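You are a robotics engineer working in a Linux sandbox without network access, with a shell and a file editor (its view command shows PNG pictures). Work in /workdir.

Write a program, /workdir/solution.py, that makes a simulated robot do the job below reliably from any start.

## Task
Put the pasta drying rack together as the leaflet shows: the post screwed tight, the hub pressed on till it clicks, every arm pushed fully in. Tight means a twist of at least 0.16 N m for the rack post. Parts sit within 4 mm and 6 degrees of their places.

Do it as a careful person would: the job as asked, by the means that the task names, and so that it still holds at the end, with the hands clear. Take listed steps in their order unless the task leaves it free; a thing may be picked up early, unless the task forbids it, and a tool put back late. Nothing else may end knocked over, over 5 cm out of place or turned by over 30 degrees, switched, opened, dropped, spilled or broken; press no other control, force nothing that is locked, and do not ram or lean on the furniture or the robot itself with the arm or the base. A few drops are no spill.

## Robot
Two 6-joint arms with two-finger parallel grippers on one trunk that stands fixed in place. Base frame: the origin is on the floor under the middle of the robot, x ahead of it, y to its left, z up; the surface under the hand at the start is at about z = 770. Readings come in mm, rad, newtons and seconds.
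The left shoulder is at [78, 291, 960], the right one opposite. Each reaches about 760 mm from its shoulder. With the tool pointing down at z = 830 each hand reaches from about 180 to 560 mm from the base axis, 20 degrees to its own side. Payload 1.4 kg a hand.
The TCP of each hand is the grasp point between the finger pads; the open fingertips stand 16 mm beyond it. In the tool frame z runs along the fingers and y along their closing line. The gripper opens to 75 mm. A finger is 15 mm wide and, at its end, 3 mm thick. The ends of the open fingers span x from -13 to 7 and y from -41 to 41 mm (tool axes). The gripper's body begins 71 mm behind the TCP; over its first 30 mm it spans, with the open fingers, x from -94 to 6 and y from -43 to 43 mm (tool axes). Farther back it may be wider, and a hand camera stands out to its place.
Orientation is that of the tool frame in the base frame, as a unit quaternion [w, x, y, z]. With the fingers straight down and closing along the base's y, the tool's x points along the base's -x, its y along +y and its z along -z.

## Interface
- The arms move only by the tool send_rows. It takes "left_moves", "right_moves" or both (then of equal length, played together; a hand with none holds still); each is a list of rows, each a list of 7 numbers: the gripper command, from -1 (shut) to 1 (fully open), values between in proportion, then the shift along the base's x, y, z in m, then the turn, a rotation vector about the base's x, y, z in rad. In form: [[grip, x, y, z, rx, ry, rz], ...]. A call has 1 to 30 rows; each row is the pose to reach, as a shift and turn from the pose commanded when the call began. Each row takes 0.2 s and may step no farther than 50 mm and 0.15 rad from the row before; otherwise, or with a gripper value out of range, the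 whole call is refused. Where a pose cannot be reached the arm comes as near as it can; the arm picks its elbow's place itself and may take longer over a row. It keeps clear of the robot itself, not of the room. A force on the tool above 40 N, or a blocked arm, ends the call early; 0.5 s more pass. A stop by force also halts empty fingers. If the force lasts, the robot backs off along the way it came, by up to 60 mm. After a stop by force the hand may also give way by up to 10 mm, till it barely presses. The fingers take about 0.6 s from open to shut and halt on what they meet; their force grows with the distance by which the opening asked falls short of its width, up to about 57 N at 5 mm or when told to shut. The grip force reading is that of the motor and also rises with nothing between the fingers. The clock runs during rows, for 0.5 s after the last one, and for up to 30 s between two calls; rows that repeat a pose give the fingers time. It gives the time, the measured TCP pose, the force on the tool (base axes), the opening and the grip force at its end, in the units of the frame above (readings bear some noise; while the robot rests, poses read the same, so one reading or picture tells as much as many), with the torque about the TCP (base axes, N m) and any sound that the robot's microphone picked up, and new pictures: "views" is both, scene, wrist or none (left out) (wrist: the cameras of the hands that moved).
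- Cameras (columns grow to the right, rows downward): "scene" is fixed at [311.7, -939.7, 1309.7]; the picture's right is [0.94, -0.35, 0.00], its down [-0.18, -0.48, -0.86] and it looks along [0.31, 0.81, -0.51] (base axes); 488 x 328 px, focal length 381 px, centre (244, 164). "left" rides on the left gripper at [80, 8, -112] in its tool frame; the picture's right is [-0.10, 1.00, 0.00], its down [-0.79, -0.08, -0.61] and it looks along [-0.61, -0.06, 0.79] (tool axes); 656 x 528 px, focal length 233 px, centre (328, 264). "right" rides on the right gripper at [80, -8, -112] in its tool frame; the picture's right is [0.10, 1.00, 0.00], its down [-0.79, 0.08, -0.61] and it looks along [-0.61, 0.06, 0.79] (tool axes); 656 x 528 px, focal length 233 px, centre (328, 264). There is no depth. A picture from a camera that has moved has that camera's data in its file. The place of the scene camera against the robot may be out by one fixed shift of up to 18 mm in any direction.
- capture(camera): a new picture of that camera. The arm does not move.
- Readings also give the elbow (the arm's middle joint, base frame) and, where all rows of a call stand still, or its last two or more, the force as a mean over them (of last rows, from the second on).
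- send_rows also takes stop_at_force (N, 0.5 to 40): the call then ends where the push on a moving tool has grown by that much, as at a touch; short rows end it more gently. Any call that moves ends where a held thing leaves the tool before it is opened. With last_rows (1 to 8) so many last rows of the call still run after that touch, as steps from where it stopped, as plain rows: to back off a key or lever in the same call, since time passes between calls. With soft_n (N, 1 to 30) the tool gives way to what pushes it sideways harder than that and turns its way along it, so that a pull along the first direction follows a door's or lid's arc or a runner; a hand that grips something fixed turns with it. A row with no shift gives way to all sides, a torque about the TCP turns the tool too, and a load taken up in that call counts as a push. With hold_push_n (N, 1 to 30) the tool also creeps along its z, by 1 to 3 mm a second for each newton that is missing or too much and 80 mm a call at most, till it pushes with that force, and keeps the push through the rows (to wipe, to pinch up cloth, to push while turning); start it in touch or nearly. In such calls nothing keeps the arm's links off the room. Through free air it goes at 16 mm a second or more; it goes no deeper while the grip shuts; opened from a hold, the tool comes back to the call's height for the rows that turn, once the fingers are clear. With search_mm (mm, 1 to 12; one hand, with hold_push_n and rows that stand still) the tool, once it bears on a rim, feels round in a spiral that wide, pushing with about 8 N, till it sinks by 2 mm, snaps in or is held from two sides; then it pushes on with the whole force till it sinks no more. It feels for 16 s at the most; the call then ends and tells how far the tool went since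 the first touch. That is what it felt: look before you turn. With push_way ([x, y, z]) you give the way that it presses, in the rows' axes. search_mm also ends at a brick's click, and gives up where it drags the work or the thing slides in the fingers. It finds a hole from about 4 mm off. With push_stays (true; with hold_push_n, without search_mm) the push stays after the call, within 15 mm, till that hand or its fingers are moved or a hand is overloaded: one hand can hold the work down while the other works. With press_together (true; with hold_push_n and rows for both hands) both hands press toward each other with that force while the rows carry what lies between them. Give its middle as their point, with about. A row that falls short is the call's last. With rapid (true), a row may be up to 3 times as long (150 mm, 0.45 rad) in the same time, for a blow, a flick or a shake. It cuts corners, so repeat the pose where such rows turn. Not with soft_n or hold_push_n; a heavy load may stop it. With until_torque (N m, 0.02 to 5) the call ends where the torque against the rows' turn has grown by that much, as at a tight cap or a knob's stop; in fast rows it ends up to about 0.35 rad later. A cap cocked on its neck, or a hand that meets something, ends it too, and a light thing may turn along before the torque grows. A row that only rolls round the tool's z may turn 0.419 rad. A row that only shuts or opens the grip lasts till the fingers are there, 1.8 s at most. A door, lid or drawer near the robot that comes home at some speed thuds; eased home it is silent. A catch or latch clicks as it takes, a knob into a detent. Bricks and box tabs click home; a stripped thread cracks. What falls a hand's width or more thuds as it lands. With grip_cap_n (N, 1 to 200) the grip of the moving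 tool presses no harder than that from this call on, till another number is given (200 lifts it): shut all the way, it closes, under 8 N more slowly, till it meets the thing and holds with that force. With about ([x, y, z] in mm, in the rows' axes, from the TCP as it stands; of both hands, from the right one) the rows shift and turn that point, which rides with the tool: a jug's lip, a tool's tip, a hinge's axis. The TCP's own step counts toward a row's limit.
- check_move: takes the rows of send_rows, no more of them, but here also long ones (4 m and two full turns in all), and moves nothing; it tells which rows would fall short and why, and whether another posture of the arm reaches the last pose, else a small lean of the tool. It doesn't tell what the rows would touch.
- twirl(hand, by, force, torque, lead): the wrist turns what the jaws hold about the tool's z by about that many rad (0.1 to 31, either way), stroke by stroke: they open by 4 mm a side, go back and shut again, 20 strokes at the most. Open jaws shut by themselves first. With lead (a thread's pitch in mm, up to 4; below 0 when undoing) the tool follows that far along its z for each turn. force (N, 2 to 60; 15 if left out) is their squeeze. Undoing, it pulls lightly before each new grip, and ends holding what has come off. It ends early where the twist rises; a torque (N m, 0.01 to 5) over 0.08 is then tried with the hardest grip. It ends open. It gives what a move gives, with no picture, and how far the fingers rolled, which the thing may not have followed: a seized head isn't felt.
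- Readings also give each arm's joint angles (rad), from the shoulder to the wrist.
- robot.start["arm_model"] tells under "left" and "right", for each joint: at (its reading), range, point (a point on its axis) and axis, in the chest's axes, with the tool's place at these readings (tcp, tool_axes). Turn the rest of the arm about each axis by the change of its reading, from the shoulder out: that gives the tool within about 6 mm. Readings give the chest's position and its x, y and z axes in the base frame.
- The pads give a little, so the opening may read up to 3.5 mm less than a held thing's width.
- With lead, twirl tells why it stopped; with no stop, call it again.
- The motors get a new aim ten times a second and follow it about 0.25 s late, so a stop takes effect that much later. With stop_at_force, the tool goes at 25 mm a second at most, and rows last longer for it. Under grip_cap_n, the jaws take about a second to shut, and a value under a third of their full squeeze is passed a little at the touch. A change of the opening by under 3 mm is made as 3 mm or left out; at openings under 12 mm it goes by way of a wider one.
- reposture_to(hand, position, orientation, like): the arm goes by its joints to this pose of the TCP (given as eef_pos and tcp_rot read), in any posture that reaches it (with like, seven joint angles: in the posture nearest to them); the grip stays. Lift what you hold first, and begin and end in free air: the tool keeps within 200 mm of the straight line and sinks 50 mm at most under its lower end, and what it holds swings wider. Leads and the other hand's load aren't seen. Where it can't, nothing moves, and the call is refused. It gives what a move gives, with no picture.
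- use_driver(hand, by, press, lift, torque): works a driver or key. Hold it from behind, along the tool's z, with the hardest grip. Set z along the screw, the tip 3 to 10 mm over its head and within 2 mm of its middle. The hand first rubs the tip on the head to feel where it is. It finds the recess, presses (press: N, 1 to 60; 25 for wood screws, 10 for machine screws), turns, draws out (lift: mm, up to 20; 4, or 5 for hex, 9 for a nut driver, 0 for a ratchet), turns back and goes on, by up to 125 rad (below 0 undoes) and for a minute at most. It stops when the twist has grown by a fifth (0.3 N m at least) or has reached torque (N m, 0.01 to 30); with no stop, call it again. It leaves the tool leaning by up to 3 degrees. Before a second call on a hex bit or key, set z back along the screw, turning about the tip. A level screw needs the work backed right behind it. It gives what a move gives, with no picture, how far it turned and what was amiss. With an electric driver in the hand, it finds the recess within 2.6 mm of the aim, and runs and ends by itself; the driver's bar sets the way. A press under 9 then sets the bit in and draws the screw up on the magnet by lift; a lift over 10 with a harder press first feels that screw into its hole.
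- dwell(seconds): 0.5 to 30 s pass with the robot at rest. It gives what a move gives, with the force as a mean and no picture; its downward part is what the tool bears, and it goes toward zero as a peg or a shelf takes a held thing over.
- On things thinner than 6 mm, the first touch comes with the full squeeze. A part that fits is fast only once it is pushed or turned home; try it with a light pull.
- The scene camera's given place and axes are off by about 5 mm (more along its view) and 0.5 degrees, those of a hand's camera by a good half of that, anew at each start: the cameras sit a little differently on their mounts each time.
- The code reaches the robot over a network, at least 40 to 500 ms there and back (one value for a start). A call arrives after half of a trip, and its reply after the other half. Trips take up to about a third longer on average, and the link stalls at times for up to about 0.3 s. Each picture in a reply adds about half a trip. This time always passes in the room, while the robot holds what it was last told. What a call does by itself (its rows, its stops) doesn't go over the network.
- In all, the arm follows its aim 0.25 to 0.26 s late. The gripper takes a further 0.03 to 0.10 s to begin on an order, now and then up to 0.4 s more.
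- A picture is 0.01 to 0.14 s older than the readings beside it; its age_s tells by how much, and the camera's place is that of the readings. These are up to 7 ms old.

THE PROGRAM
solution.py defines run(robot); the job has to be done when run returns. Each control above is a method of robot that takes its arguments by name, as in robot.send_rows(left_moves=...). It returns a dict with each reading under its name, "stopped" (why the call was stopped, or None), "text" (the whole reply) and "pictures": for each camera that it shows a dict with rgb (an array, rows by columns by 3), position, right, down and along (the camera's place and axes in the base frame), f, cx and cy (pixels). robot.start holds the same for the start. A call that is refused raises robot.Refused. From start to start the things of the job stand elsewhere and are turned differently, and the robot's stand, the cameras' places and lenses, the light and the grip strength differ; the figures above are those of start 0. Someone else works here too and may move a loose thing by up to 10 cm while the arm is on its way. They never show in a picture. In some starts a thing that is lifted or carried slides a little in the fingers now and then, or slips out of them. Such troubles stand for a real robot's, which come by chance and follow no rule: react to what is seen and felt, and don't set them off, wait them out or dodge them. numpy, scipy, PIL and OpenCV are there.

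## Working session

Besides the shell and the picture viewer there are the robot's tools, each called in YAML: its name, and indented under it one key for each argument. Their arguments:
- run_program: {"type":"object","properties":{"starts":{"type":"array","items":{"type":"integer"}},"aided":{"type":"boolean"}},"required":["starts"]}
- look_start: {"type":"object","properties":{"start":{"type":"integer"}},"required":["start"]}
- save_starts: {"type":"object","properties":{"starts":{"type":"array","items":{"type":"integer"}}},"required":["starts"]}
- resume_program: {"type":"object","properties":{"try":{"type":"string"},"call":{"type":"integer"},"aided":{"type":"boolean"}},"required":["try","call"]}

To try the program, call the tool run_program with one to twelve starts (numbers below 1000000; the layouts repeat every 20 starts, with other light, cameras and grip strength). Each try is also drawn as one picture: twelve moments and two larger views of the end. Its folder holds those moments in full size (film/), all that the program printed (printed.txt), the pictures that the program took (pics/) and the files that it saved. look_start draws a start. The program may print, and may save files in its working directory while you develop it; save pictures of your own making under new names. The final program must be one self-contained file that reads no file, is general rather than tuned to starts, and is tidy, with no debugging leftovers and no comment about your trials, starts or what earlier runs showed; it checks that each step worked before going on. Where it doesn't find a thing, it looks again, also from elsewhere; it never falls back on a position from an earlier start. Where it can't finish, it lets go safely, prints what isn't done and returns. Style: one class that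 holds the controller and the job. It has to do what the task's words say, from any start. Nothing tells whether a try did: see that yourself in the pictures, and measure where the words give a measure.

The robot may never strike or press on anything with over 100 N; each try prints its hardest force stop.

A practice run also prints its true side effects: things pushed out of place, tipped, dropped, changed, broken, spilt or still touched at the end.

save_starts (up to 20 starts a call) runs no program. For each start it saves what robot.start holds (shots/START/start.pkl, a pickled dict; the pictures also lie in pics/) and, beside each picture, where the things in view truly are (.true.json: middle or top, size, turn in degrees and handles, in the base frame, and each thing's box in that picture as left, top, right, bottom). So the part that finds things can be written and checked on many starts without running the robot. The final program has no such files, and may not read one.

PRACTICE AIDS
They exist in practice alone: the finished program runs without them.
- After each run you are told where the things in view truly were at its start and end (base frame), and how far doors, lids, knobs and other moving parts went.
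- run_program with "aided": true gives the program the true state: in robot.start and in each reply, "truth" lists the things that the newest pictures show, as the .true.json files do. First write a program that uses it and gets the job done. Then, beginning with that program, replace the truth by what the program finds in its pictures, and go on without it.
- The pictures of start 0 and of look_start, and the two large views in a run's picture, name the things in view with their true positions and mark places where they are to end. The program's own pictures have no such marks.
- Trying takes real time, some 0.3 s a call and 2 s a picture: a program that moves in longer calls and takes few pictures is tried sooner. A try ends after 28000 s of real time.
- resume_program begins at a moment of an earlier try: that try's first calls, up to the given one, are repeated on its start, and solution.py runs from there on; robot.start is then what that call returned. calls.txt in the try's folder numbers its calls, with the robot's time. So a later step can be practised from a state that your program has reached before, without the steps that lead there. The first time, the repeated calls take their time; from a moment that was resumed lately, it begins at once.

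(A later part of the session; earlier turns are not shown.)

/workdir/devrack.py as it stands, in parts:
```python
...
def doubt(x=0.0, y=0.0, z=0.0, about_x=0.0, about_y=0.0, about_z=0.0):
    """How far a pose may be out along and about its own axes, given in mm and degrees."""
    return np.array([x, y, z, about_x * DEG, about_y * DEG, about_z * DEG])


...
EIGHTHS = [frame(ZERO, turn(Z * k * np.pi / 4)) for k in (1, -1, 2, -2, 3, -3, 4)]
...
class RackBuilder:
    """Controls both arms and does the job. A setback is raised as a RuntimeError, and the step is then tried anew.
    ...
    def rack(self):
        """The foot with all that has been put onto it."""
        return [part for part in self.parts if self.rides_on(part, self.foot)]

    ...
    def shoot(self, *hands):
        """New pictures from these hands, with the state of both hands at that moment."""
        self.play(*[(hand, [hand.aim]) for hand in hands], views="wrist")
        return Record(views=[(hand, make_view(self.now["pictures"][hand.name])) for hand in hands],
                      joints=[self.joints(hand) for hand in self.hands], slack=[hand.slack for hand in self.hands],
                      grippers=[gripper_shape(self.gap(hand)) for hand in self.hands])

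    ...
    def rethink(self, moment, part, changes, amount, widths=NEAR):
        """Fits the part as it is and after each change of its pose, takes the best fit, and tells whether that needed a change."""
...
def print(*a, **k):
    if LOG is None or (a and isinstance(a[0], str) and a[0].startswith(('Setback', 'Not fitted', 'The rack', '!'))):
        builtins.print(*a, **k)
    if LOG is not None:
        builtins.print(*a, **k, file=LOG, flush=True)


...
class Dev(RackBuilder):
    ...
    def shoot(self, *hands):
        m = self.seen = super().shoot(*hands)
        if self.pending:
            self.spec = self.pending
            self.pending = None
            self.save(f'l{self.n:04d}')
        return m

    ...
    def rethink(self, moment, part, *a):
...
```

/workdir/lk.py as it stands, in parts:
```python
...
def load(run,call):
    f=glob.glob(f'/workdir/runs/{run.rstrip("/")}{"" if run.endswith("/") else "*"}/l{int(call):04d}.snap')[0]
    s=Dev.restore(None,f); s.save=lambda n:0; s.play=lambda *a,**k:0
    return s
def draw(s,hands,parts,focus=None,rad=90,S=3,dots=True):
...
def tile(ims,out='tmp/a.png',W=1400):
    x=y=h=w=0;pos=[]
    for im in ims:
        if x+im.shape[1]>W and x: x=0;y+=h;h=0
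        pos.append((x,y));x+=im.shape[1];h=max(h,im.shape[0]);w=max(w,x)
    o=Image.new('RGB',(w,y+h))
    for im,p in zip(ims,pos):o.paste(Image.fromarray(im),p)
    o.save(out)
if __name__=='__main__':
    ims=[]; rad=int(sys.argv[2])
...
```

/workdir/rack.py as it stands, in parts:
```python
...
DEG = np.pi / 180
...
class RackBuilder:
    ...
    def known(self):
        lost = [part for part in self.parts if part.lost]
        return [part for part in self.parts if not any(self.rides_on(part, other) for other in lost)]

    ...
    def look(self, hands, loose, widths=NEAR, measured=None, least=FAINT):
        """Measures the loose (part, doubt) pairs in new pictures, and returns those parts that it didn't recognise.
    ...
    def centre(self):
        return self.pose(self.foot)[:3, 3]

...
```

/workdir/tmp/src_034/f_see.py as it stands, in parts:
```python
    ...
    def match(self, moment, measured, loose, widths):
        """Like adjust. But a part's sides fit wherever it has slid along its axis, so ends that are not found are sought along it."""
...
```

```bash
cd /workdir && python3 lk.py 043_start54 40 55 138 182 189
```

```text
  [55] look lr x1  post:0.63 e11/21 [0.2 0.1 0 0 0.1 0] AT [-0.1 0.1 5.4] tilt [0.1 -0.1] foot:0.05 e5/165 [0 0.1 0 0 0 0] slack [0.3, 0.8] 
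  [138] look lr x1  post:0.65 e11/21 [0.2 0 0 0 0.1 0] AT [-0.4 -0.7 4] tilt [0 0] foot:0.07 e9/154 [0.1 0.1 0 0 0 0] slack [0.3, 0.8] 
  [182] look lr x1  post:0.64 e11/21 [0 0 0 0 0 0] AT [-1.3 0.2 4] tilt [0 -0.1] foot:0.06 e5/150 [0.2 0 0 0 0 0] slack [0.3, 0.5] 
  [189] look lr x1  post:0.64 e11/21 [0.1 0 0 0 -0.5 0] AT [0 -1.8 -10.1] tilt [0.2 0] foot:0.14 e29/183 [-0.1 -0.3 0 0 0 0] slack [0.3, 0.2] 
```

View /workdir/tmp/a.png

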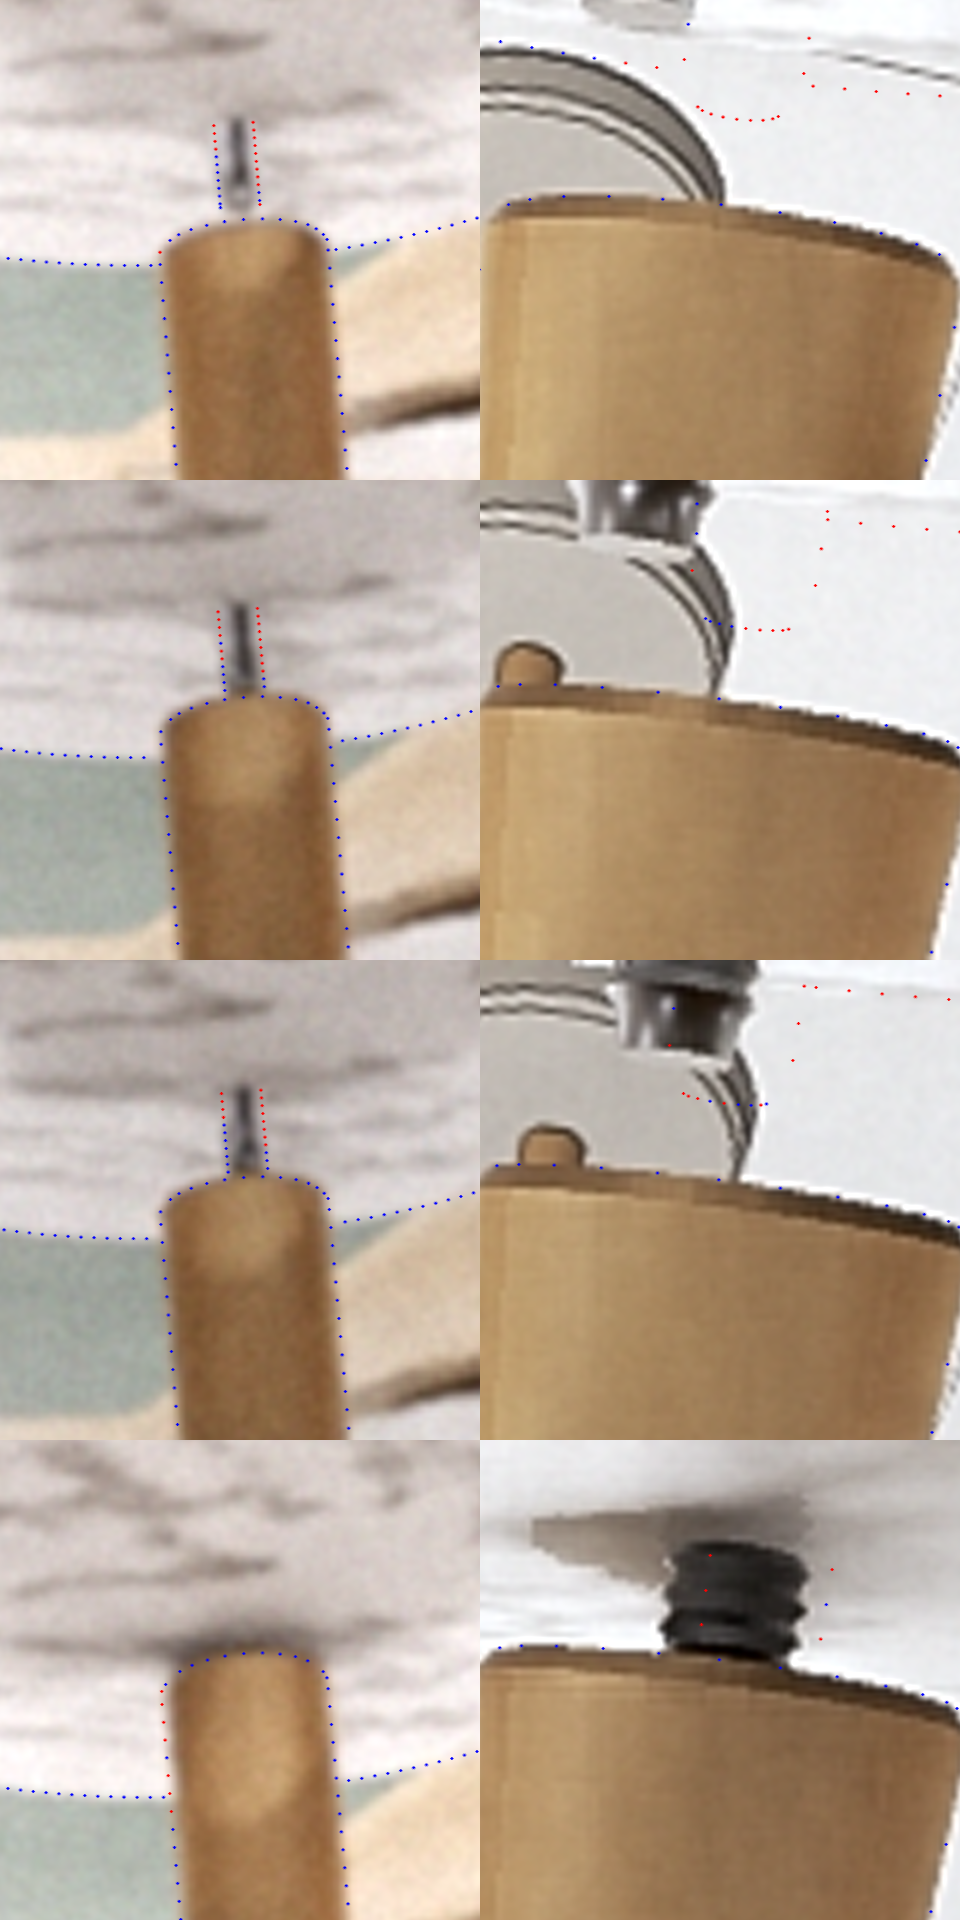

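```bash
cd /workdir && cat > tmp/lk2.py <<'E'
import sys; sys.path.insert(0,'/workdir')
from lk import *
ims=[]
for a in sys.argv[2:]:
    s=load(sys.argv[1],a); s.n=int(a); hands,loose,widths,measured=s.spec
    loose=[(next(q for q in s.parts if q.name==p.name),d) for p,d in loose]
    s.look(hands,loose,widths,measured)
    print([ (h.slack/DEG).round(2) for h in hands], s.centre())
    ims+=draw(s,hands,measured or s.known(),None,0,1)
tile(ims)
E
python3 tmp/lk2.py 043_start54 30 33 55
```

```text
  [30] look lr x1  post:0.83 e11/20 [1.2 0.2 -0.1 0 0.1 0] AT [-0.5 -6.2 26.3] tilt [0.7 0.2] foot:0.10 e6/128 [0.5 1 0 0 0 0] slack [0.3, 0.5] 
[array([-0.01, 0.06, 0.23, 0.33, 0.15, -0.07]), array([-0.47, 0.07, -0.02, 0.05, 0.13, -0.08])] [639.6 -139.31 779.96]
  [33] look lr x1  post:0.79 e11/21 [0.3 0.1 0 0 0.1 0] AT [1.6 -3.7 5.2] tilt [-0.2 0.1] foot:0.08 e6/170 [-0.1 0.1 0 0 0 0] slack [0.3, 0.8] 
[array([-0.01, 0.05, 0.27, 0.34, 0.16, -0.16]), array([-0.75, 0.08, -0.07, 0.14, 0.21, -0.1])] [639.48 -139.2 779.96]
  [55] look lr x1  post:0.63 e11/21 [0.2 0.1 0 0 0.1 0] AT [-0.1 0.1 5.4] tilt [0.1 -0.1] foot:0.05 e5/165 [0 0.1 0 0 0 0] slack [0.3, 0.8] 
[array([-0.09, 0.08, 0.26, 0.31, 0.13, -0.13]), array([-0.77, 0.07, -0.06, 0.12, 0.22, -0.04])] [639.93 -139.19 779.96]
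```

View /workdir/tmp/a.png

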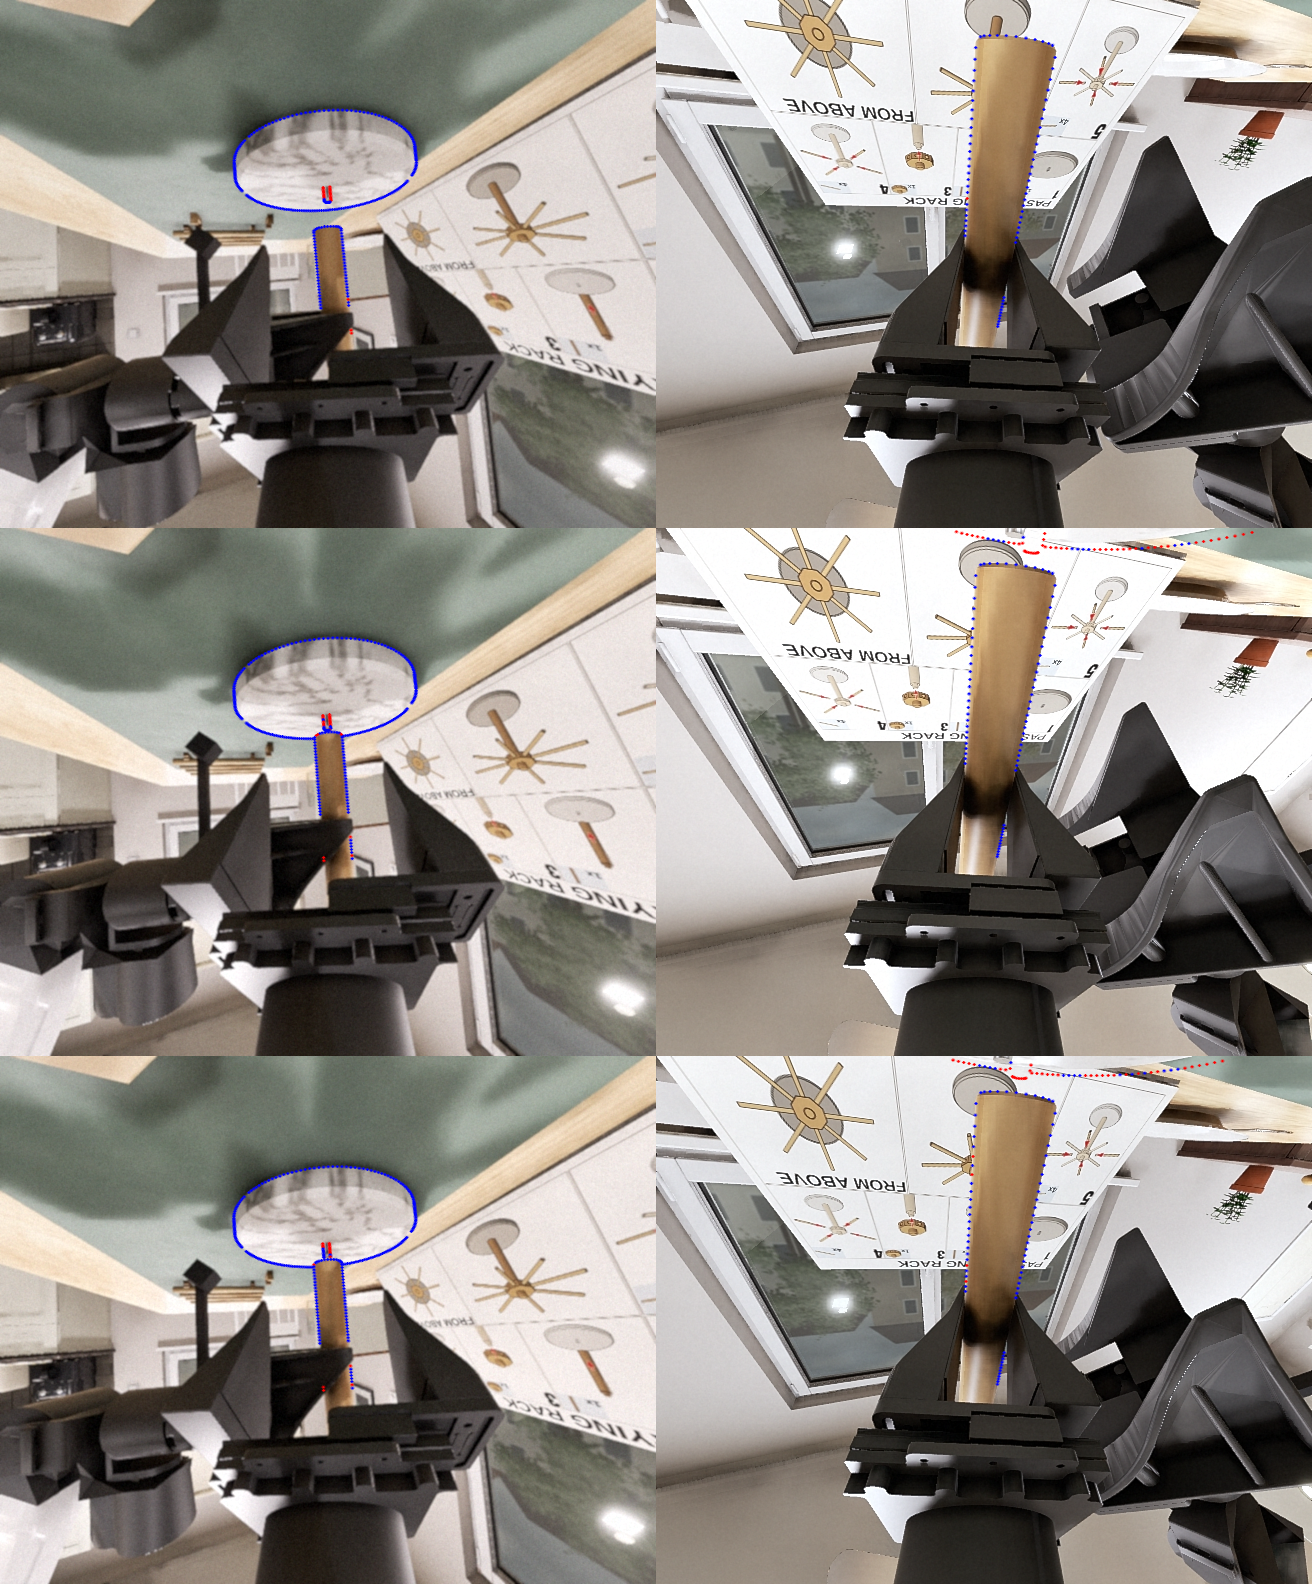

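```bash
cd /workdir && cat > tmp/stud.py <<'E'
import sys,re,glob; sys.path.insert(0,'/workdir')
from lk import *
import devrack
devrack.print=lambda *a,**k:0
def looks(run):
    out=[];L=open(f'/workdir/runs/{run}/log.txt').read().split('== screw_post')[0].splitlines()
    for i,l in enumerate(L):
        m=re.match(r'  \[(\d+)\] look lr.*AT \[(\S+) (\S+) (\S+)\]',l)
        if m and 1<float(m[4])<12:
            nxt=[x for x in L[i+1:i+5] if 'push' in x]
            out.append((int(m[1]), bool(nxt) and float(nxt[0].split(':')[-1])>3.5))
    return out
def redo(run,a):
    s=load(run+'/',a); s.n=int(a); hands,loose,widths,measured=s.spec
    loose=[(next(q for q in s.parts if q.name==p.name),d) for p,d in loose]
    s.look(hands,loose,widths,measured)
    return s
def crop(s,txt):
    h=s.post.parent
    im=draw(s,[h],s.rack()+[s.post],None,0,3)[0][:180,840:1320].copy()
    cv2.putText(im,txt,(2,170),0,0.6,(255,0,255),2)
    return im
if __name__=='__main__':
    ims=[]
    for d in sorted(glob.glob('/workdir/runs/043_start*')+glob.glob('/workdir/runs/037_start*')):
        run=d.split('/')[-1]; l=looks(run)
        for a,ok in l[:1]:
            try: s=redo(run,a)
            except Exception as e: print(run,a,repr(e)); continue
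            ims.append(crop(s,f'{run[-2:]} @{a} {ok} J1 {s.post.parent.slack[0]/DEG:.2f}'))
    tile(ims,W=1440)
E
python3 tmp/stud.py
```

```text
(no output)
```

View /workdir/tmp/a.png

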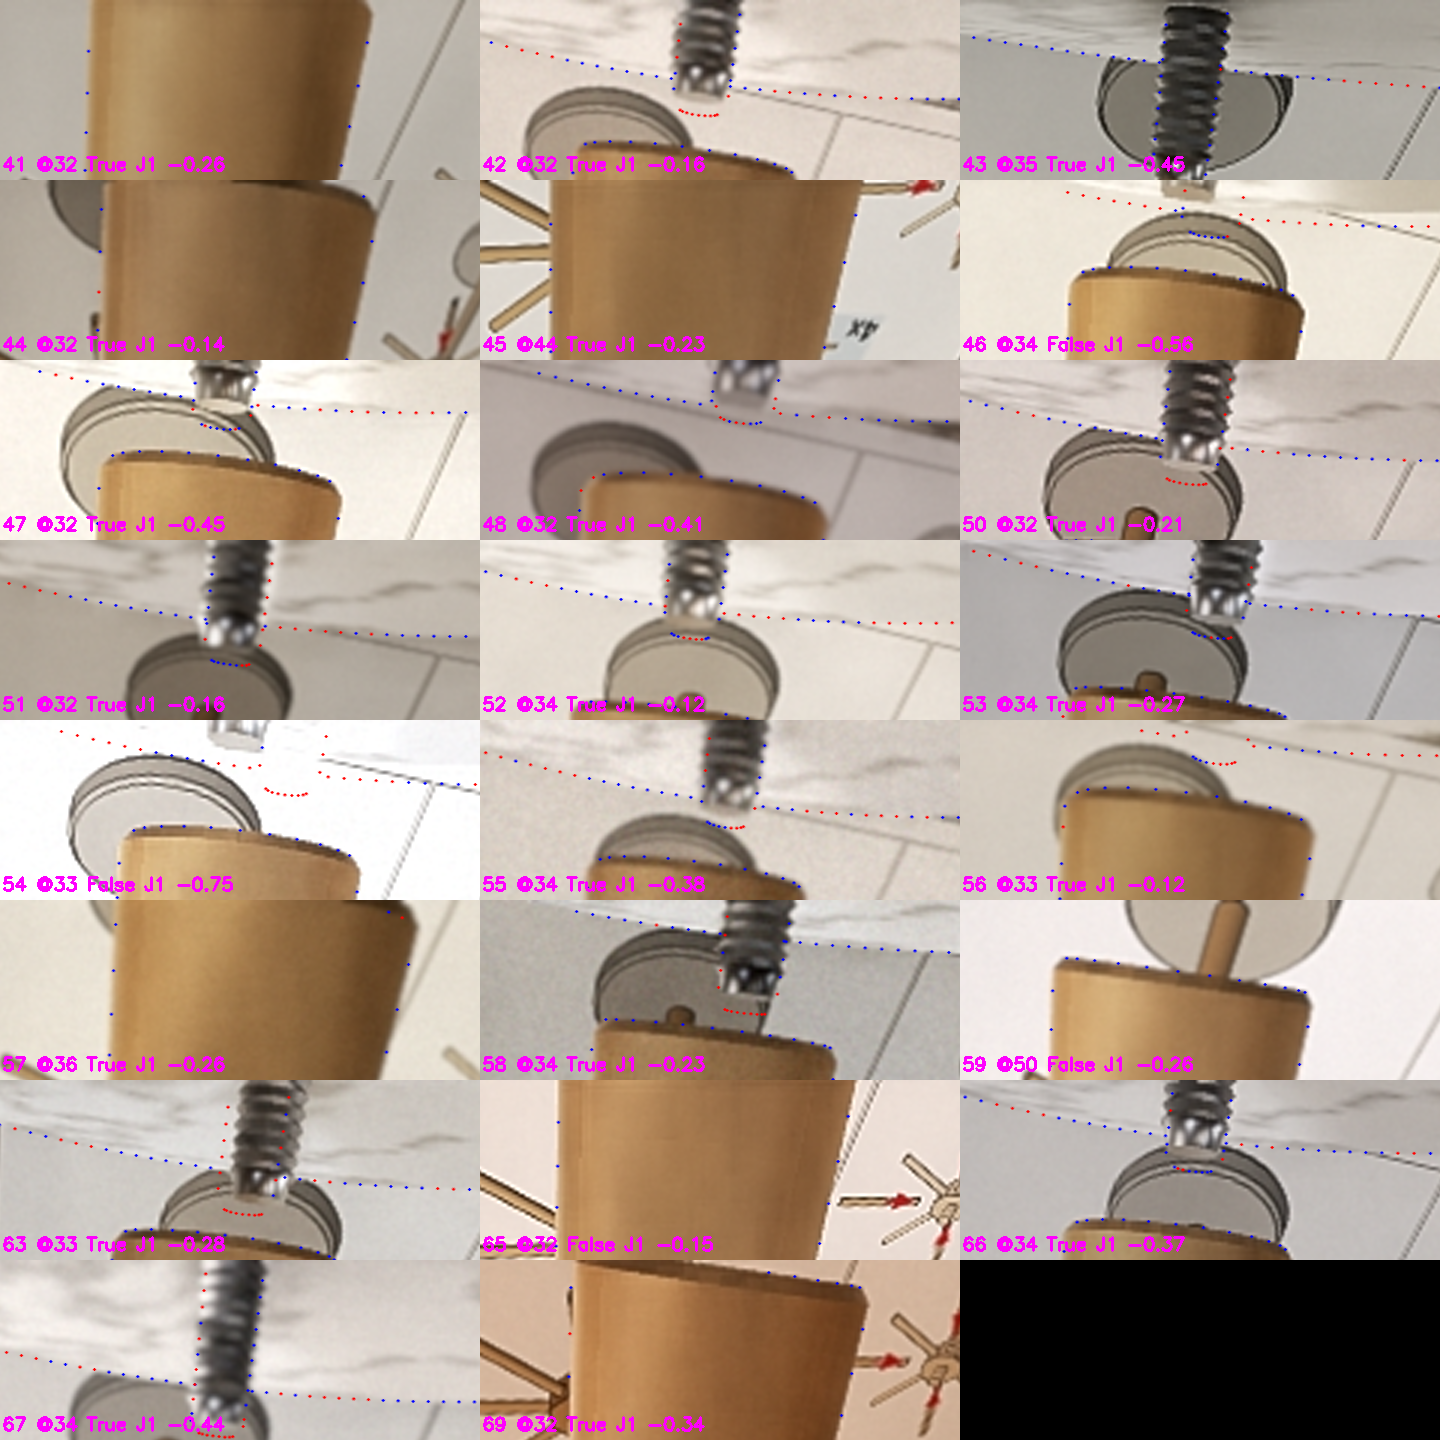

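```bash
cd /workdir && cat > tmp/att.py <<'E'
import sys,re,glob
for d in sorted(sum([glob.glob(f'runs/{r}_start*') for r in sys.argv[1:]],[])):
    try: L=open(d+'/log.txt').read()
    except: continue
    out=[]
    for sec in L.split('== ')[1:]:
        name=sec.split()[0]
        first={'stand_post':'3:','seat_hub':'1.5:','fit_arm':'3:'}.get(name)
        if first: out.append(name[4 if name=='fit_arm' else 6 if name=='stand_post' else 5]+str(len(re.findall(r'push '+re.escape(first),sec))))
    print(d[5:],' '.join(out))
E
python3 tmp/att.py 037 043; grep -h "Setback" -B6 runs/043_start66/log.txt runs/043_start55/log.txt | cut -c1-220
```

```text
037_start41 p1 h1 a1 a1 a1 a1 a1 a1 a1 a1
037_start42 p1 h1 a1 a2 a1 a1 a1 a1 a1 a1
037_start43 p1 h1 a1 a1 a2 a1 a1 a1 a1 a0 a1
037_start44 p1 h1 a1 a1 a1 a1 a1 a1 a1 a1
037_start45 p0 p1 h1 a1 a2 a2 a1 a1 a2 a1 a1
037_start46 p6 h0 h1 a1 a1 a1 a1 a1 a1 a1 a0 a0 a1
037_start47 p1 h1 a1 a1 a1 a1 a1 a1 a2 a1
037_start48 p1 h1 a1 a1 a1 a1 a1 a1 a1 a1
037_start49 p0 p0 p0 p0
037_start50 p1 h1 a1 a1 a1 a1 a1 a1 a1 a1
037_start51 p1 h1 a1 a1 a1 a1 a1 a2 a1 a1
037_start52 p1 h1 a1 a2 a1 a1 a1 a1 a1 a1
043_start53 p1 h1 a1 a1 a1 a1 a1 a1 a1 a1
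043_start54 p7 p7 h1 a1 a1 a1 a1 a1 a1 a1 a1
043_start55 p1 h0 h1 a1 a1 a1 a1 a1 a1 a1 a1
043_start56 p1 p6 h1 a0 a1 a1 a1 a1 a1 a2 a1 a1
043_start57 p1 h1 a2 a1 a2 a3 a1 a1 a1 a1
043_start58 p1 h1 a1 a1 a1 a1 a1 a1 a1 a1
043_start59 p0 p4 h1 a1 a1 a1 a1 a1 a1 a1 a1
043_start63 p1 h0 h1 a1 a1 a1 a1 a1 a1 a1 a1
043_start65 p2 h2 a1 a1 a1 a1 a1 a1 a1 a1
043_start66 p1 h0 h1 a1 a1 a1 a1 a1 a1 a1 a1
043_start67 p1 h1 a1 a1 a1 a1 a1 a3 a1 a1
043_start69 p1 h1 a1 a1 a1 a1 a1 a1 a1 a1
  [140] look r x1  foot:0.10 e19/101 [1.3 -5.2 0 0 0 0] slack [0.5] 
  [141] land r [-1.7 0.6 -4.9]
  [144] stroke r 86->-44 got -44 twist 1.17 shift [-59 20] moved [-54 20] at [494 -144]
== seat_hub call 146 t 387.5 rack [493.8 -143.94 780.23]
  [149] look r x14  hub:0.14 e22/146 [0 0 0 0 0 0] slack [0.5] LOST
    ['seat_hub:1520', 'carrier:1472', 'fetch:1167', 'grasp:1156', 'confirm:1012'] call 149
Setback: the hub is not seen where it should be.
--
  [142] stroke r 86->-45 got -44 twist 1.28 shift [-32 7] moved [-27 3] at [529 -161]
  [145] look r x1  foot:0.77 e88/107 [0.5 1.2 0 0 0 0] slack [0.2] 
  [148] stroke r 86->-44 got -43 twist 1.67 shift [-40 13] moved [-36 16] at [493 -146]
== seat_hub call 150 t 423.2 rack [492.94 -146.44 779.1]
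  [153] look r x14  hub:0.26 e33/125 [0 0 0 0 0 0] slack [0.2] LOST
    ['seat_hub:1520', 'carrier:1472', 'fetch:1167', 'grasp:1156', 'confirm:1012'] call 153
Setback: the hub is not seen where it should be.
```

```bash
cd /workdir && sed -n '/== stand_post/,/== screw_post/p' runs/043_start56/log.txt | cut -c1-170 | sed 's/foot:.*slack/slack/'
```

```text
== stand_post call 16 t 37.9 rack [639.95 -139.85 780.03]
  [19] look r x1  post:0.77 e10/31 [0.1 -1.3 -1 -0.6 0.2 0] slack [0.1] 
  [20] mistaken post False [138, 121]
  [21] land r [-1 -0.9 -3.9]
  [22] look r x1  post:0.80 e10/11 [0.1 0 -0.2 0 -0.1 0] slack [0.2] 
  [23] land r [1.8 -0.6 3.4]
  [24] land r [-1.3 -0.1 -1.2]
  [27] look r x1  post:0.88 e11/11 [0.2 0.3 0 0.1 -0.7 0] slack [0.0] 
  [30] look lr x1  post:0.70 e12/19 [0.1 -0.1 0.1 0.2 -1.6 0] AT [1 0.5 26.3] tilt [-0.7 -0.4] slack [0.2, 0.1] 
  [31] land r [0.2 0.1 -1.7]
  [32] land r [0.3 -1.4 0.5]
  [33] look lr x63  post:0.60 e12/20 [0.2 0 0 0 0.1 0] AT [0.3 -1.8 4.5] tilt [0.3 0.1] slack [0.2, 0.2] 
  [34] land r [-0.7 0 -0.4]
!  [38] t=124.1 send_rows stopped in row 2 (right hand): the arm was blocked ['stopped in row 2 (right hand): the arm was blocked; the commanded pose is now the measur
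  [39] push 3:2.0 5:1.4 7:0.9 9:3.9
  [41] look lr x1  post:0.45 e10/20 [0.1 0 0 0 0 0] AT [1.3 -1 -2.9] tilt [-0.7 0] slack [0.2, 0.2] 
    ['stand_post:1482'] call 41
Setback: the post has not gone onto the stud.
== stand_post call 43 t 139.0 rack [640.13 -140.04 780.03]
  [46] look lr x1  post:0.73 e12/19 [0.1 0 0 0.1 -0.1 0] AT [-1.8 -1.3 27.9] tilt [0.5 -0.1] slack [0.2, 0.1] 
  [47] land r [-0.1 -1.4 -1.6]
  [48] land r [-0.1 0.6 -0.9]
  [49] look lr x1  post:0.73 e10/20 [0.1 0.1 0.1 -0.1 0.1 0] AT [0.7 -1.6 3.7] tilt [0.2 0.6] slack [0.2, 0.2] 
  [50] land r [-0.1 -0.3 2.2]
!  [55] t=168.8 send_rows stopped in row 2 (right hand): the arm was blocked ['stopped in row 2 (right hand): the arm was blocked; the commanded pose is now the measur
  [56] push 3:0.7 5:0.3 7:-0.2 9:-0.4 11:1.9
  [59] land r [-0.9 -0.1 0.4]
  [60] look lr x1  post:0.63 e11/20 [0 0 0 0 0.3 0] AT [-1.5 0.2 5.1] tilt [0.3 0] slack [0.2, 0.2] 
  [61] land r [0.4 1.2 1.1]
!  [66] t=187.8 send_rows stopped in row 2 (right hand): the arm was blocked ['stopped in row 2 (right hand): the arm was blocked; the commanded pose is now the measur
  [67] push 3:0.9 5:0.3 7:0.1 9:-0.3 11:1.9
  [70] land r [1.1 0.3 -0.6]
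  [71] look lr x1  post:0.64 e12/20 [0 0 0 0 0.6 0] AT [0.4 -0.9 4.4] tilt [0.7 0.1] slack [0.3, 0.3] 
  [72] land r [-0.4 0.5 1.1]
!  [76] t=205.7 send_rows stopped in row 2 (right hand): the arm was blocked ['stopped in row 2 (right hand): the arm was blocked; the commanded pose is now the measur
  [77] push 3:0.4 5:0.1 7:-0.3 9:1.8
  [80] land r [0.3 0.6 0.2]
  [81] look lr x1  post:0.65 e12/20 [0.1 0 0 0 0.2 0] AT [0.7 1.9 5.6] tilt [0.1 0] slack [0.2, 0.2] 
  [82] land r [-0.4 -0.3 1.1]
!  [86] t=223.5 send_rows stopped in row 2 (right hand): the arm was blocked ['stopped in row 2 (right hand): the arm was blocked; the commanded pose is now the measur
  [87] push 3:1.6 5:1.0 7:0.8 9:2.9
  [90] land r [0.3 -0.5 1.6]
  [91] look lr x63  post:0.65 e0/8 [0.3 0.2 -10.1 -0.2 -3.7 0] AT [6.1 1.4 -1.2] tilt [-4 -0.8] slack [0.2, 0.2] 
  [92] land r [-0.2 0.7 -1.2]
  [93] look lr x1  post:0.71 e0/9 [0.1 0 0.2 0 0.1 0] AT [-0.7 2.9 3.7] tilt [0 -0.2] slack [0.2, 0.1] 
  [94] land r [0.3 -0.4 1.8]
!  [98] t=248.1 send_rows stopped in row 2 (right hand): the arm was blocked ['stopped in row 2 (right hand): the arm was blocked; the commanded pose is now the measur
  [99] push 3:0.4 5:0.1 7:-0.4 9:1.5
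  [102] land r [-0.8 0.3 -0.4]
  [103] look lr x1  post:0.66 e0/9 [0.3 0 0.3 0 0.4 0] AT [-1.5 -0.7 4.9] tilt [0.5 0] slack [0.2, 0.1] 
  [104] land r [0.4 -1 1.3]
  [107] push 3:0.5 5:0.1 7:7.4
  [109] look lr x1  post:0.69 e1/10 [0.1 0 1.9 -0.1 -1.7 0] AT [0.8 0.1 -9.9] tilt [-1 -0.3] slack [0.2, 0.3] 
== screw_post call 110 t 268.6 rack [640.37 -139.32 780.03]
```

```bash
cd /workdir && grep -h "push 3:" runs/03[47]_start*/log.txt runs/043_start*/log.txt | grep " 5:\|push 3:[0-9.]*$" | awk '{n=split($NF,a,":"); if (a[2]>3.5) c[a[1]]++; else f[a[1]]++} END{for(k in c) print "in at",k,c[k]; for(k in f) print "fail at",k,f[k]}' | sort; awk '/\[29[0-9]\]|\[3[0-4][0-9]\]/' runs/043_start59/log.txt | cut -c1-200
```

```text
fail at 11 20
fail at 3 2
fail at 7 4
fail at 9 3
in at 11 1
in at 13 1
in at 3 8
in at 5 10
in at 7 11
in at 9 13
  [291] look lr x1  arm 5:0.08 e3/18 [-0.1 -0.1 0.1 0.1 0 0] AT [-0.6 0 -20.4] tilt [2.5 -0.1] foot:0.19 e33/126 [0.4 0.2 0 0 0 -0.2] slack [0.5, 0.4] 
  [292] home? arm 5 depth 20.3 skew 0.1 pushes 1 [0.98, 0.66, 0.73]
  [296] look r x1  foot:0.06 e0/12 [0.7 -0.7 0 0 0 0.4] slack [0.3] 
  [299] stroke r 80->-7 got -9 twist -0.30 shift [-7 5] moved [-3 -1] at [491 -52]
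  [300] look r x1  foot:0.18 e4/4 [-1.1 -2.3 0 0 0 5.8] slack [0.2] 
  [303] look r x1  foot:0.11 e7/19 [-1.1 0.7 0 0 0 0.3] slack [0.2] 
!  [306] mistaken foot True [172, 141, 155, 119, 104, 124, 187, 117]
  [309] look r x1  foot:0.03 e0/21 [0.3 -0.7 0 0 0 -0.2] slack [0.3] 
  [312] stroke r 80->30 got 28 twist -0.36 shift [-2 3] moved [-3 0] at [486 -49]
  [313] look r x1  foot:0.19 e9/23 [0.6 -0.9 0 0 0 0.1] slack [0.2] 
!  [314] mistaken foot True [134, 181, 136, 110, 117, 181, 149, 164]
  [317] look r x1  foot:0.06 e0/20 [-0.4 0.8 0 0 0 0.1] slack [0.3] 
  [320] stroke r 80->37 got 35 twist -0.39 shift [-1 3] moved [0 1] at [487 -48]
  [321] look r x1  foot:0.30 e9/22 [0.5 0.7 0 0 0 0.6] slack [0.2] 
  [322] mistaken foot False [242, 167, 160, 190, 124, 166, 129, 127]
  [325] look l x1  arm 2:0.05 e4/15 [-0.2 1.2 2.5 -0.1 -0.1 0] slack [0.1] 
  [326] land l [-3.3 2.2 -4.7]
  [327] land l [-0.2 -0.3 0.3]
  [328] look l x1  arm 2:0.06 e3/15 [0 0.3 0.2 0 0 0] slack [0.2] 
  [329] land l [0.7 -0.7 0.4]
  [332] look l x1  arm 2:0.81 e13/13 [0.4 -0.6 -0.3 -0.2 -0.1 0] slack [0.0] 
  [334] look lr x1  arm 2:0.63 e13/20 [0 0 -0.4 0 0.1 0] AT [4 -1.4 31.4] tilt [-0.4 0.5] foot:0.48 e40/125 [-0.1 -0.5 0 0 0 -0.1] slack [0.5, 0.2] 
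  [335] land l [-1.4 1.8 -8.1]
  [336] land l [-1.3 0.3 -0.7]
  [337] look lr x1  arm 2:0.76 e12/17 [0 0 0.3 0 0 0] AT [0.9 -0.5 6.5] tilt [-0.2 0.2] foot:0.33 e32/139 [-0.1 0.2 0 0 0 -0.1] slack [0.5, 0.2] 
  [338] land l [-0.3 0.4 0.8]
  [341] push 3:2.2 6:2.0 8.5:5.9
  [345] push 10:12.4 10:20.4 10:20.9 11:20.8
  [347] look lr x1  arm 2:0.31 e14/20 [0 -0.1 0.3 0 -0.2 0] AT [-0.7 -0.2 -21.3] tilt [0.5 -0.6] foot:0.20 e31/125 [0.4 -0.1 0 0 0 0.1] slack [0.6, 0.3] 
```

```bash
cd /workdir && grep -B16 -A28 "Setback: an arm" runs/043_start59/log.txt | cut -c1-200
```

```text
  [370] land l [-4.7 2.5 -6.2]
  [371] land l [1.4 -0.2 2.2]
  [372] look l x1  arm 1:0.07 e4/16 [0 0.2 0.2 -0.1 0 0] slack [0.2] 
  [373] land l [-0.1 1.2 -0.4]
  [376] look l x1  arm 1:0.69 e10/13 [-0.2 -0.6 -0.1 0.4 0 0] slack [0.0] 
  [378] look lr x1  arm 1:0.32 e13/19 [-0.1 -0.4 0.3 -0.3 0 0] AT [6.2 -1 30] tilt [-0.5 0.4] foot:0.28 e42/121 [2.2 0.2 0 0 0 0.1] slack [0.6, 0.2] 
  [379] land l [-3 2.3 -9.1]
  [380] land l [0.3 -0.3 0.5]
  [381] look lr x1  arm 1:0.31 e13/18 [0 -0.1 0.1 -0.1 0 0] AT [-0.9 -1.9 4.8] tilt [0.1 0.4] foot:0.17 e38/136 [0 0 0 0 0 0] slack [0.5, 0.2] 
  [382] land l [-0.2 0.5 0.7]
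  [386] push 3:1.8 6:1.6 8.5:2.4 10:7.5
  [390] push 10:14.5 10:20.6 10:20.9 11:20.8
  [392] look lr x1  arm 1:0.30 e11/11 [0.2 0 -0.5 0 -0.5 0] AT [-0.4 -0.5 -22.1] tilt [-0.1 0] foot:0.13 e26/124 [0.3 0.5 0 0 0 0.1] slack [0.5, 0.2] 
  [396] look lr x9  arm 1:0.27 e1/13 [-0.2 -3.9 -1 3.3 0.2 0] AT [-0.9 0.5 -21.5] tilt [2.6 -3.3] foot:0.27 e29/131 [-0.1 -0.6 0 0 0 -0.3] slack [0.6, 0.3] 
  [397] home? arm 1 depth 21.6 skew 3.9 pushes 1 [0.71, 0.52, 0.96]
    ['fit_arm:1607', 'push_arm:1620', 'examine:1653'] call 397
Setback: an arm is not straight and fully in.
== push_arm_again call 401 t 918.8 rack [487.04 -48.94 780.04]
  [404] look r x1  foot:0.44 e2/23 [-1.2 0.1 0 0 0 0.2] slack [0.2] 
  [407] look r x1  foot:0.24 e4/23 [-0.5 0.4 0 0 0 -0.2] slack [0.2] 
  [408] land r [-0.1 -0.2 -1.7]
  [411] mistaken foot False [311, 90, 77, 92, 164, 97, 130, 162]
  [414] look l x1  arm 1:0.51 e1/10 [-0.9 -0.4 1.8 -0.2 -0.3 0] AT [-0.9 -0.2 -19.8] tilt [2.2 -3.1] slack [0.2] 
  [415] land l [-1 1.6 -5.3]
  [416] land l [-0.1 0.5 -0.8]
  [417] look l x1  arm 1:0.02 e1/10 [0 0.3 0.2 -0.1 0 0] AT [-0.9 -0.1 -19.6] tilt [2.2 -3] slack [0.1] 
  [418] land l [-0.6 -0.4 0.9]
  [423] push 10:19.2 10:19.4 10:19.3 11:19.2
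  [425] look lr x1  arm 1:0.30 e11/11 [-0.5 0.3 -0.1 -0.6 0.4 0] AT [-0.3 -0.9 -22.2] tilt [0.8 -0.4] foot:0.13 e26/123 [0.9 0.2 0 0 0 0.1] slack [0.6, 0.2] 
  [428] look lr x1  arm 1:0.30 e11/11 [0 0.1 -0.2 0.1 0 0] AT [0.2 -0.9 -22.2] tilt [0.6 0] foot:0.24 e26/123 [0.4 0 0 0 0 0] slack [0.6, 0.2] 
  [432] look lr x1  arm 1:0.13 e2/10 [0 -0.4 -1.4 0.3 0.1 0] AT [-0.7 0 -22.1] tilt [2.6 -0.3] foot:0.30 e34/132 [0 -0.4 0 0 0 -0.1] slack [0.6, 0.2] 
  [433] home? arm 1 depth 22.4 skew 0.3 pushes 2 [0.98, 0.6, 0.73]
== fit_arm call 433 t 975.4 rack [487.23 -48.85 780.04]
  [437] look r x1  foot:0.09 e0/17 [-1.3 -0.1 0 0 0 0.2] slack [0.4] 
  [440] stroke r 80->-25 got -26 twist -0.22 shift [-2 4] moved [5 -3] at [492 -53]
  [441] look r x3  foot:0.37 e9/9 [-1.4 1.3 0 0 0 11] slack [0.2] 
  [444] look r x1  foot:0.04 e0/22 [1.4 -0.4 0 0 0 0.4] slack [0.4] 
  [445] land r [-0.7 0.9 -1]
  [448] stroke r 80->-12 got -13 twist -0.23 shift [-7 6] moved [-2 0] at [490 -51]
  [449] look r x1  foot:0.14 e5/9 [-0.8 -0.1 0 0 0 4.3] slack [0.1] 
  [452] look r x1  foot:0.19 e0/11 [-0.8 1 0 0 0 0.2] slack [0.2] 
  [455] mistaken foot False [226, 56, 22, 68, 154, 11, 16, 146]
  [458] look l x1  arm 4:0.48 e5/15 [-0.2 0.9 2.4 -0.1 -0.3 0] slack [0.1] 
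  [459] land l [-4.1 2.7 -4.6]
  [460] land l [1.3 -0.9 -0.6]
```

```bash
cd /workdir && grep -H "mistaken foot" runs/043_start*/log.txt | sed 's/runs.043_start//; s/.log.txt://' | python3 -c "
import sys,re
rows=[]
for l in sys.stdin:
    v=eval(l[l.rindex('['):]); rows.append((v[0]-max(v[1:]), v[0]-max(v[1],v[2],v[5],v[6]), l.strip()))
rows.sort()
print(len(rows))
for r in rows[:28]: print(r)
"; ls runs/043_start59/pics | sed -n 1,200p | tr '\n' ' ' | cut -c1-600; grep -n "" runs/043_start59/calls.txt | sed -n 303,309p | cut -c1-200
```

```text
100
(-47, -47, '59!  [314] mistaken foot True [134, 181, 136, 110, 117, 181, 149, 164]')
(-15, -15, '59!  [306] mistaken foot True [172, 141, 155, 119, 104, 124, 187, 117]')
(-7, 339, '54  [537] mistaken foot False [229, -110, -119, 236, 232, -114, -114, 232]')
(-6, -6, '56  [286] mistaken foot False [176, 182, 182, 180, 180, 179, 179, 179]')
(-6, -6, '59  [262] mistaken foot False [185, 187, 187, 187, 189, 191, 191, 190]')
(-6, 310, '67  [389] mistaken foot False [259, -55, -53, 261, 265, -53, -51, 261]')
(-5, -5, '54  [363] mistaken foot False [162, 167, 160, 167, 163, 167, 167, 167]')
(-5, -5, '58  [210] mistaken foot False [182, 183, 182, 182, 182, 187, 183, 184]')
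(-5, -5, '63  [215] mistaken foot False [171, 173, 176, 170, 175, 169, 175, 171]')
(-5, -4, '55  [228] mistaken foot False [151, 153, 155, 150, 156, 154, 150, 152]')
(-5, 314, '55  [401] mistaken foot False [206, -108, -116, 207, 201, -114, -116, 211]')
(-5, 324, '56  [499] mistaken foot False [270, -54, -58, 275, 274, -56, -58, 270]')
(-4, -4, '56  [322] mistaken foot False [175, 179, 170, 176, 175, 172, 176, 179]')
(-4, -4, '69  [227] mistaken foot False [168, 168, 163, 168, 163, 172, 163, 169]')
(-4, 361, '53  [381] mistaken foot False [275, -89, -92, 278, 279, -86, -95, 276]')
(-3, 305, '57  [457] mistaken foot False [240, -65, -70, 237, 243, -69, -68, 240]')
(-3, 319, '69  [407] mistaken foot False [273, -51, -46, 274, 276, -59, -58, 272]')
(-3, 332, '66  [400] mistaken foot False [202, -139, -130, 205, 202, -137, -137, 202]')
(-3, 343, '58  [383] mistaken foot False [290, -58, -53, 292, 291, -61, -60, 293]')
(-3, 366, '65  [406] mistaken foot False [279, -89, -87, 282, 279, -91, -88, 279]')
(-2, -1, '57  [226] mistaken foot False [176, 176, 171, 178, 176, 177, 176, 176]')
(-2, 0, '66  [221] mistaken foot False [147, 143, 147, 144, 149, 146, 145, 147]')
(-2, 322, '59  [503] mistaken foot False [272, -55, -50, 273, 274, -51, -59, 272]')
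(0, 0, '53  [206] mistaken foot False [188, 186, 188, 185, 187, 188, 188, 186]')
(0, 0, '65  [233] mistaken foot False [204, 204, 203, 201, 203, 201, 199, 201]')
(1, 1, '67  [205] mistaken foot False [168, 164, 161, 165, 163, 165, 167, 166]')
(1, 378, '63  [408] mistaken foot False [264, -114, -116, 262, 262, -117, -120, 263]')
(2, 76, '59  [366] mistaken foot False [206, 130, 100, 45, 44, 99, 124, 204]')
000_left.json 000_left.png 000_right.json 000_right.png 000_scene.json 000_scene.png 005_left.json 005_left.png 007_left.json 007_left.png 010_left.json 010_left.png 014_right.json 014_right.png 017_right.json 017_right.png 019_right.json 019_right.png 025_right.json 025_right.png 026_right.json 026_right.png 031_right.json 031_right.png 045_right.json 045_right.png 049_right.json 049_right.png 050_right.json 050_right.png 053_right.json 053_right.png 058_right.json 058_right.png 062_left.json 062_left.png 062_right.json 062_right.png 066_left.json 066_left.png 066_right.json 066_right.png 077
303:303 730.9 s send_rows
304:304 732.5 s send_rows
305:305 733.6 s send_rows
306:306 734.8 s send_rows
307:307 736.6 s send_rows
308:308 739.6 s send_rows
309:309 740.6 s send_rows
```

```bash
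cd /workdir && cat > tmp/lk3.py <<'E'
import sys; sys.path.insert(0,'/workdir')
from lk import *
import devrack
ims=[]
for a in sys.argv[2:]:
    s=load(sys.argv[1],a); s.n=int(a); hands,loose,widths,measured=s.spec
    loose=[(next(q for q in s.parts if q.name==p.name),d) for p,d in loose]
    s.look(hands,loose,widths,measured)
    m=RackBuilder.shoot(s,*hands)
    ims+=draw(s,hands,measured or s.known(),None,0,1)
    s.rethink(m, s.foot, EIGHTHS, doubt(2, 2, 0, 0, 0, 2))
    print([(r.matched.round(), r.shown.round()) for r,_ in s.fits][:1])
tile(ims)
E
python3 tmp/lk3.py 043_start59 296 303 309 313 317 321
```

```text
  [296] look r x1  foot:0.06 e0/12 [0.7 -0.7 0 0 0 0.4] slack [0.3] 
  [296] mistaken foot False [194, 87, 157, 121, 140, 113, 119, 127]
[(array([12, 54, 159, 35]), array([12, 55, 223, 36]))]
  [303] look r x1  foot:0.11 e7/19 [-1.1 0.7 0 0 0 0.3] slack [0.2] 
!  [303] mistaken foot True [188, 150, 163, 131, 117, 138, 208, 128]
[(array([18, 60, 164, 0]), array([19, 60, 216, 0]))]
  [309] look r x1  foot:0.03 e0/21 [0.3 -0.7 0 0 0 -0.2] slack [0.3] 
!  [309] mistaken foot True [163, 151, 156, 135, 146, 229, 184, 207]
[(array([21, 55, 156, 4]), array([21, 56, 191, 41]))]
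  [313] look r x1  foot:0.19 e9/23 [0.6 -0.9 0 0 0 0.1] slack [0.2] 
!  [313] mistaken foot True [130, 182, 151, 108, 120, 186, 145, 166]
[(array([23, 55, 129, 7]), array([23, 55, 178, 41]))]
  [317] look r x1  foot:0.06 e0/20 [-0.4 0.8 0 0 0 0.1] slack [0.3] 
  [317] mistaken foot False [265, 154, 144, 176, 107, 148, 127, 107]
[(array([20, 60, 157, 90]), array([20, 60, 219, 91]))]
  [321] look r x1  foot:0.30 e9/22 [0.5 0.7 0 0 0 0.6] slack [0.2] 
  [321] mistaken foot False [232, 173, 156, 194, 121, 164, 133, 130]
[(array([20, 62, 161, 63]), array([22, 62, 205, 91]))]
```

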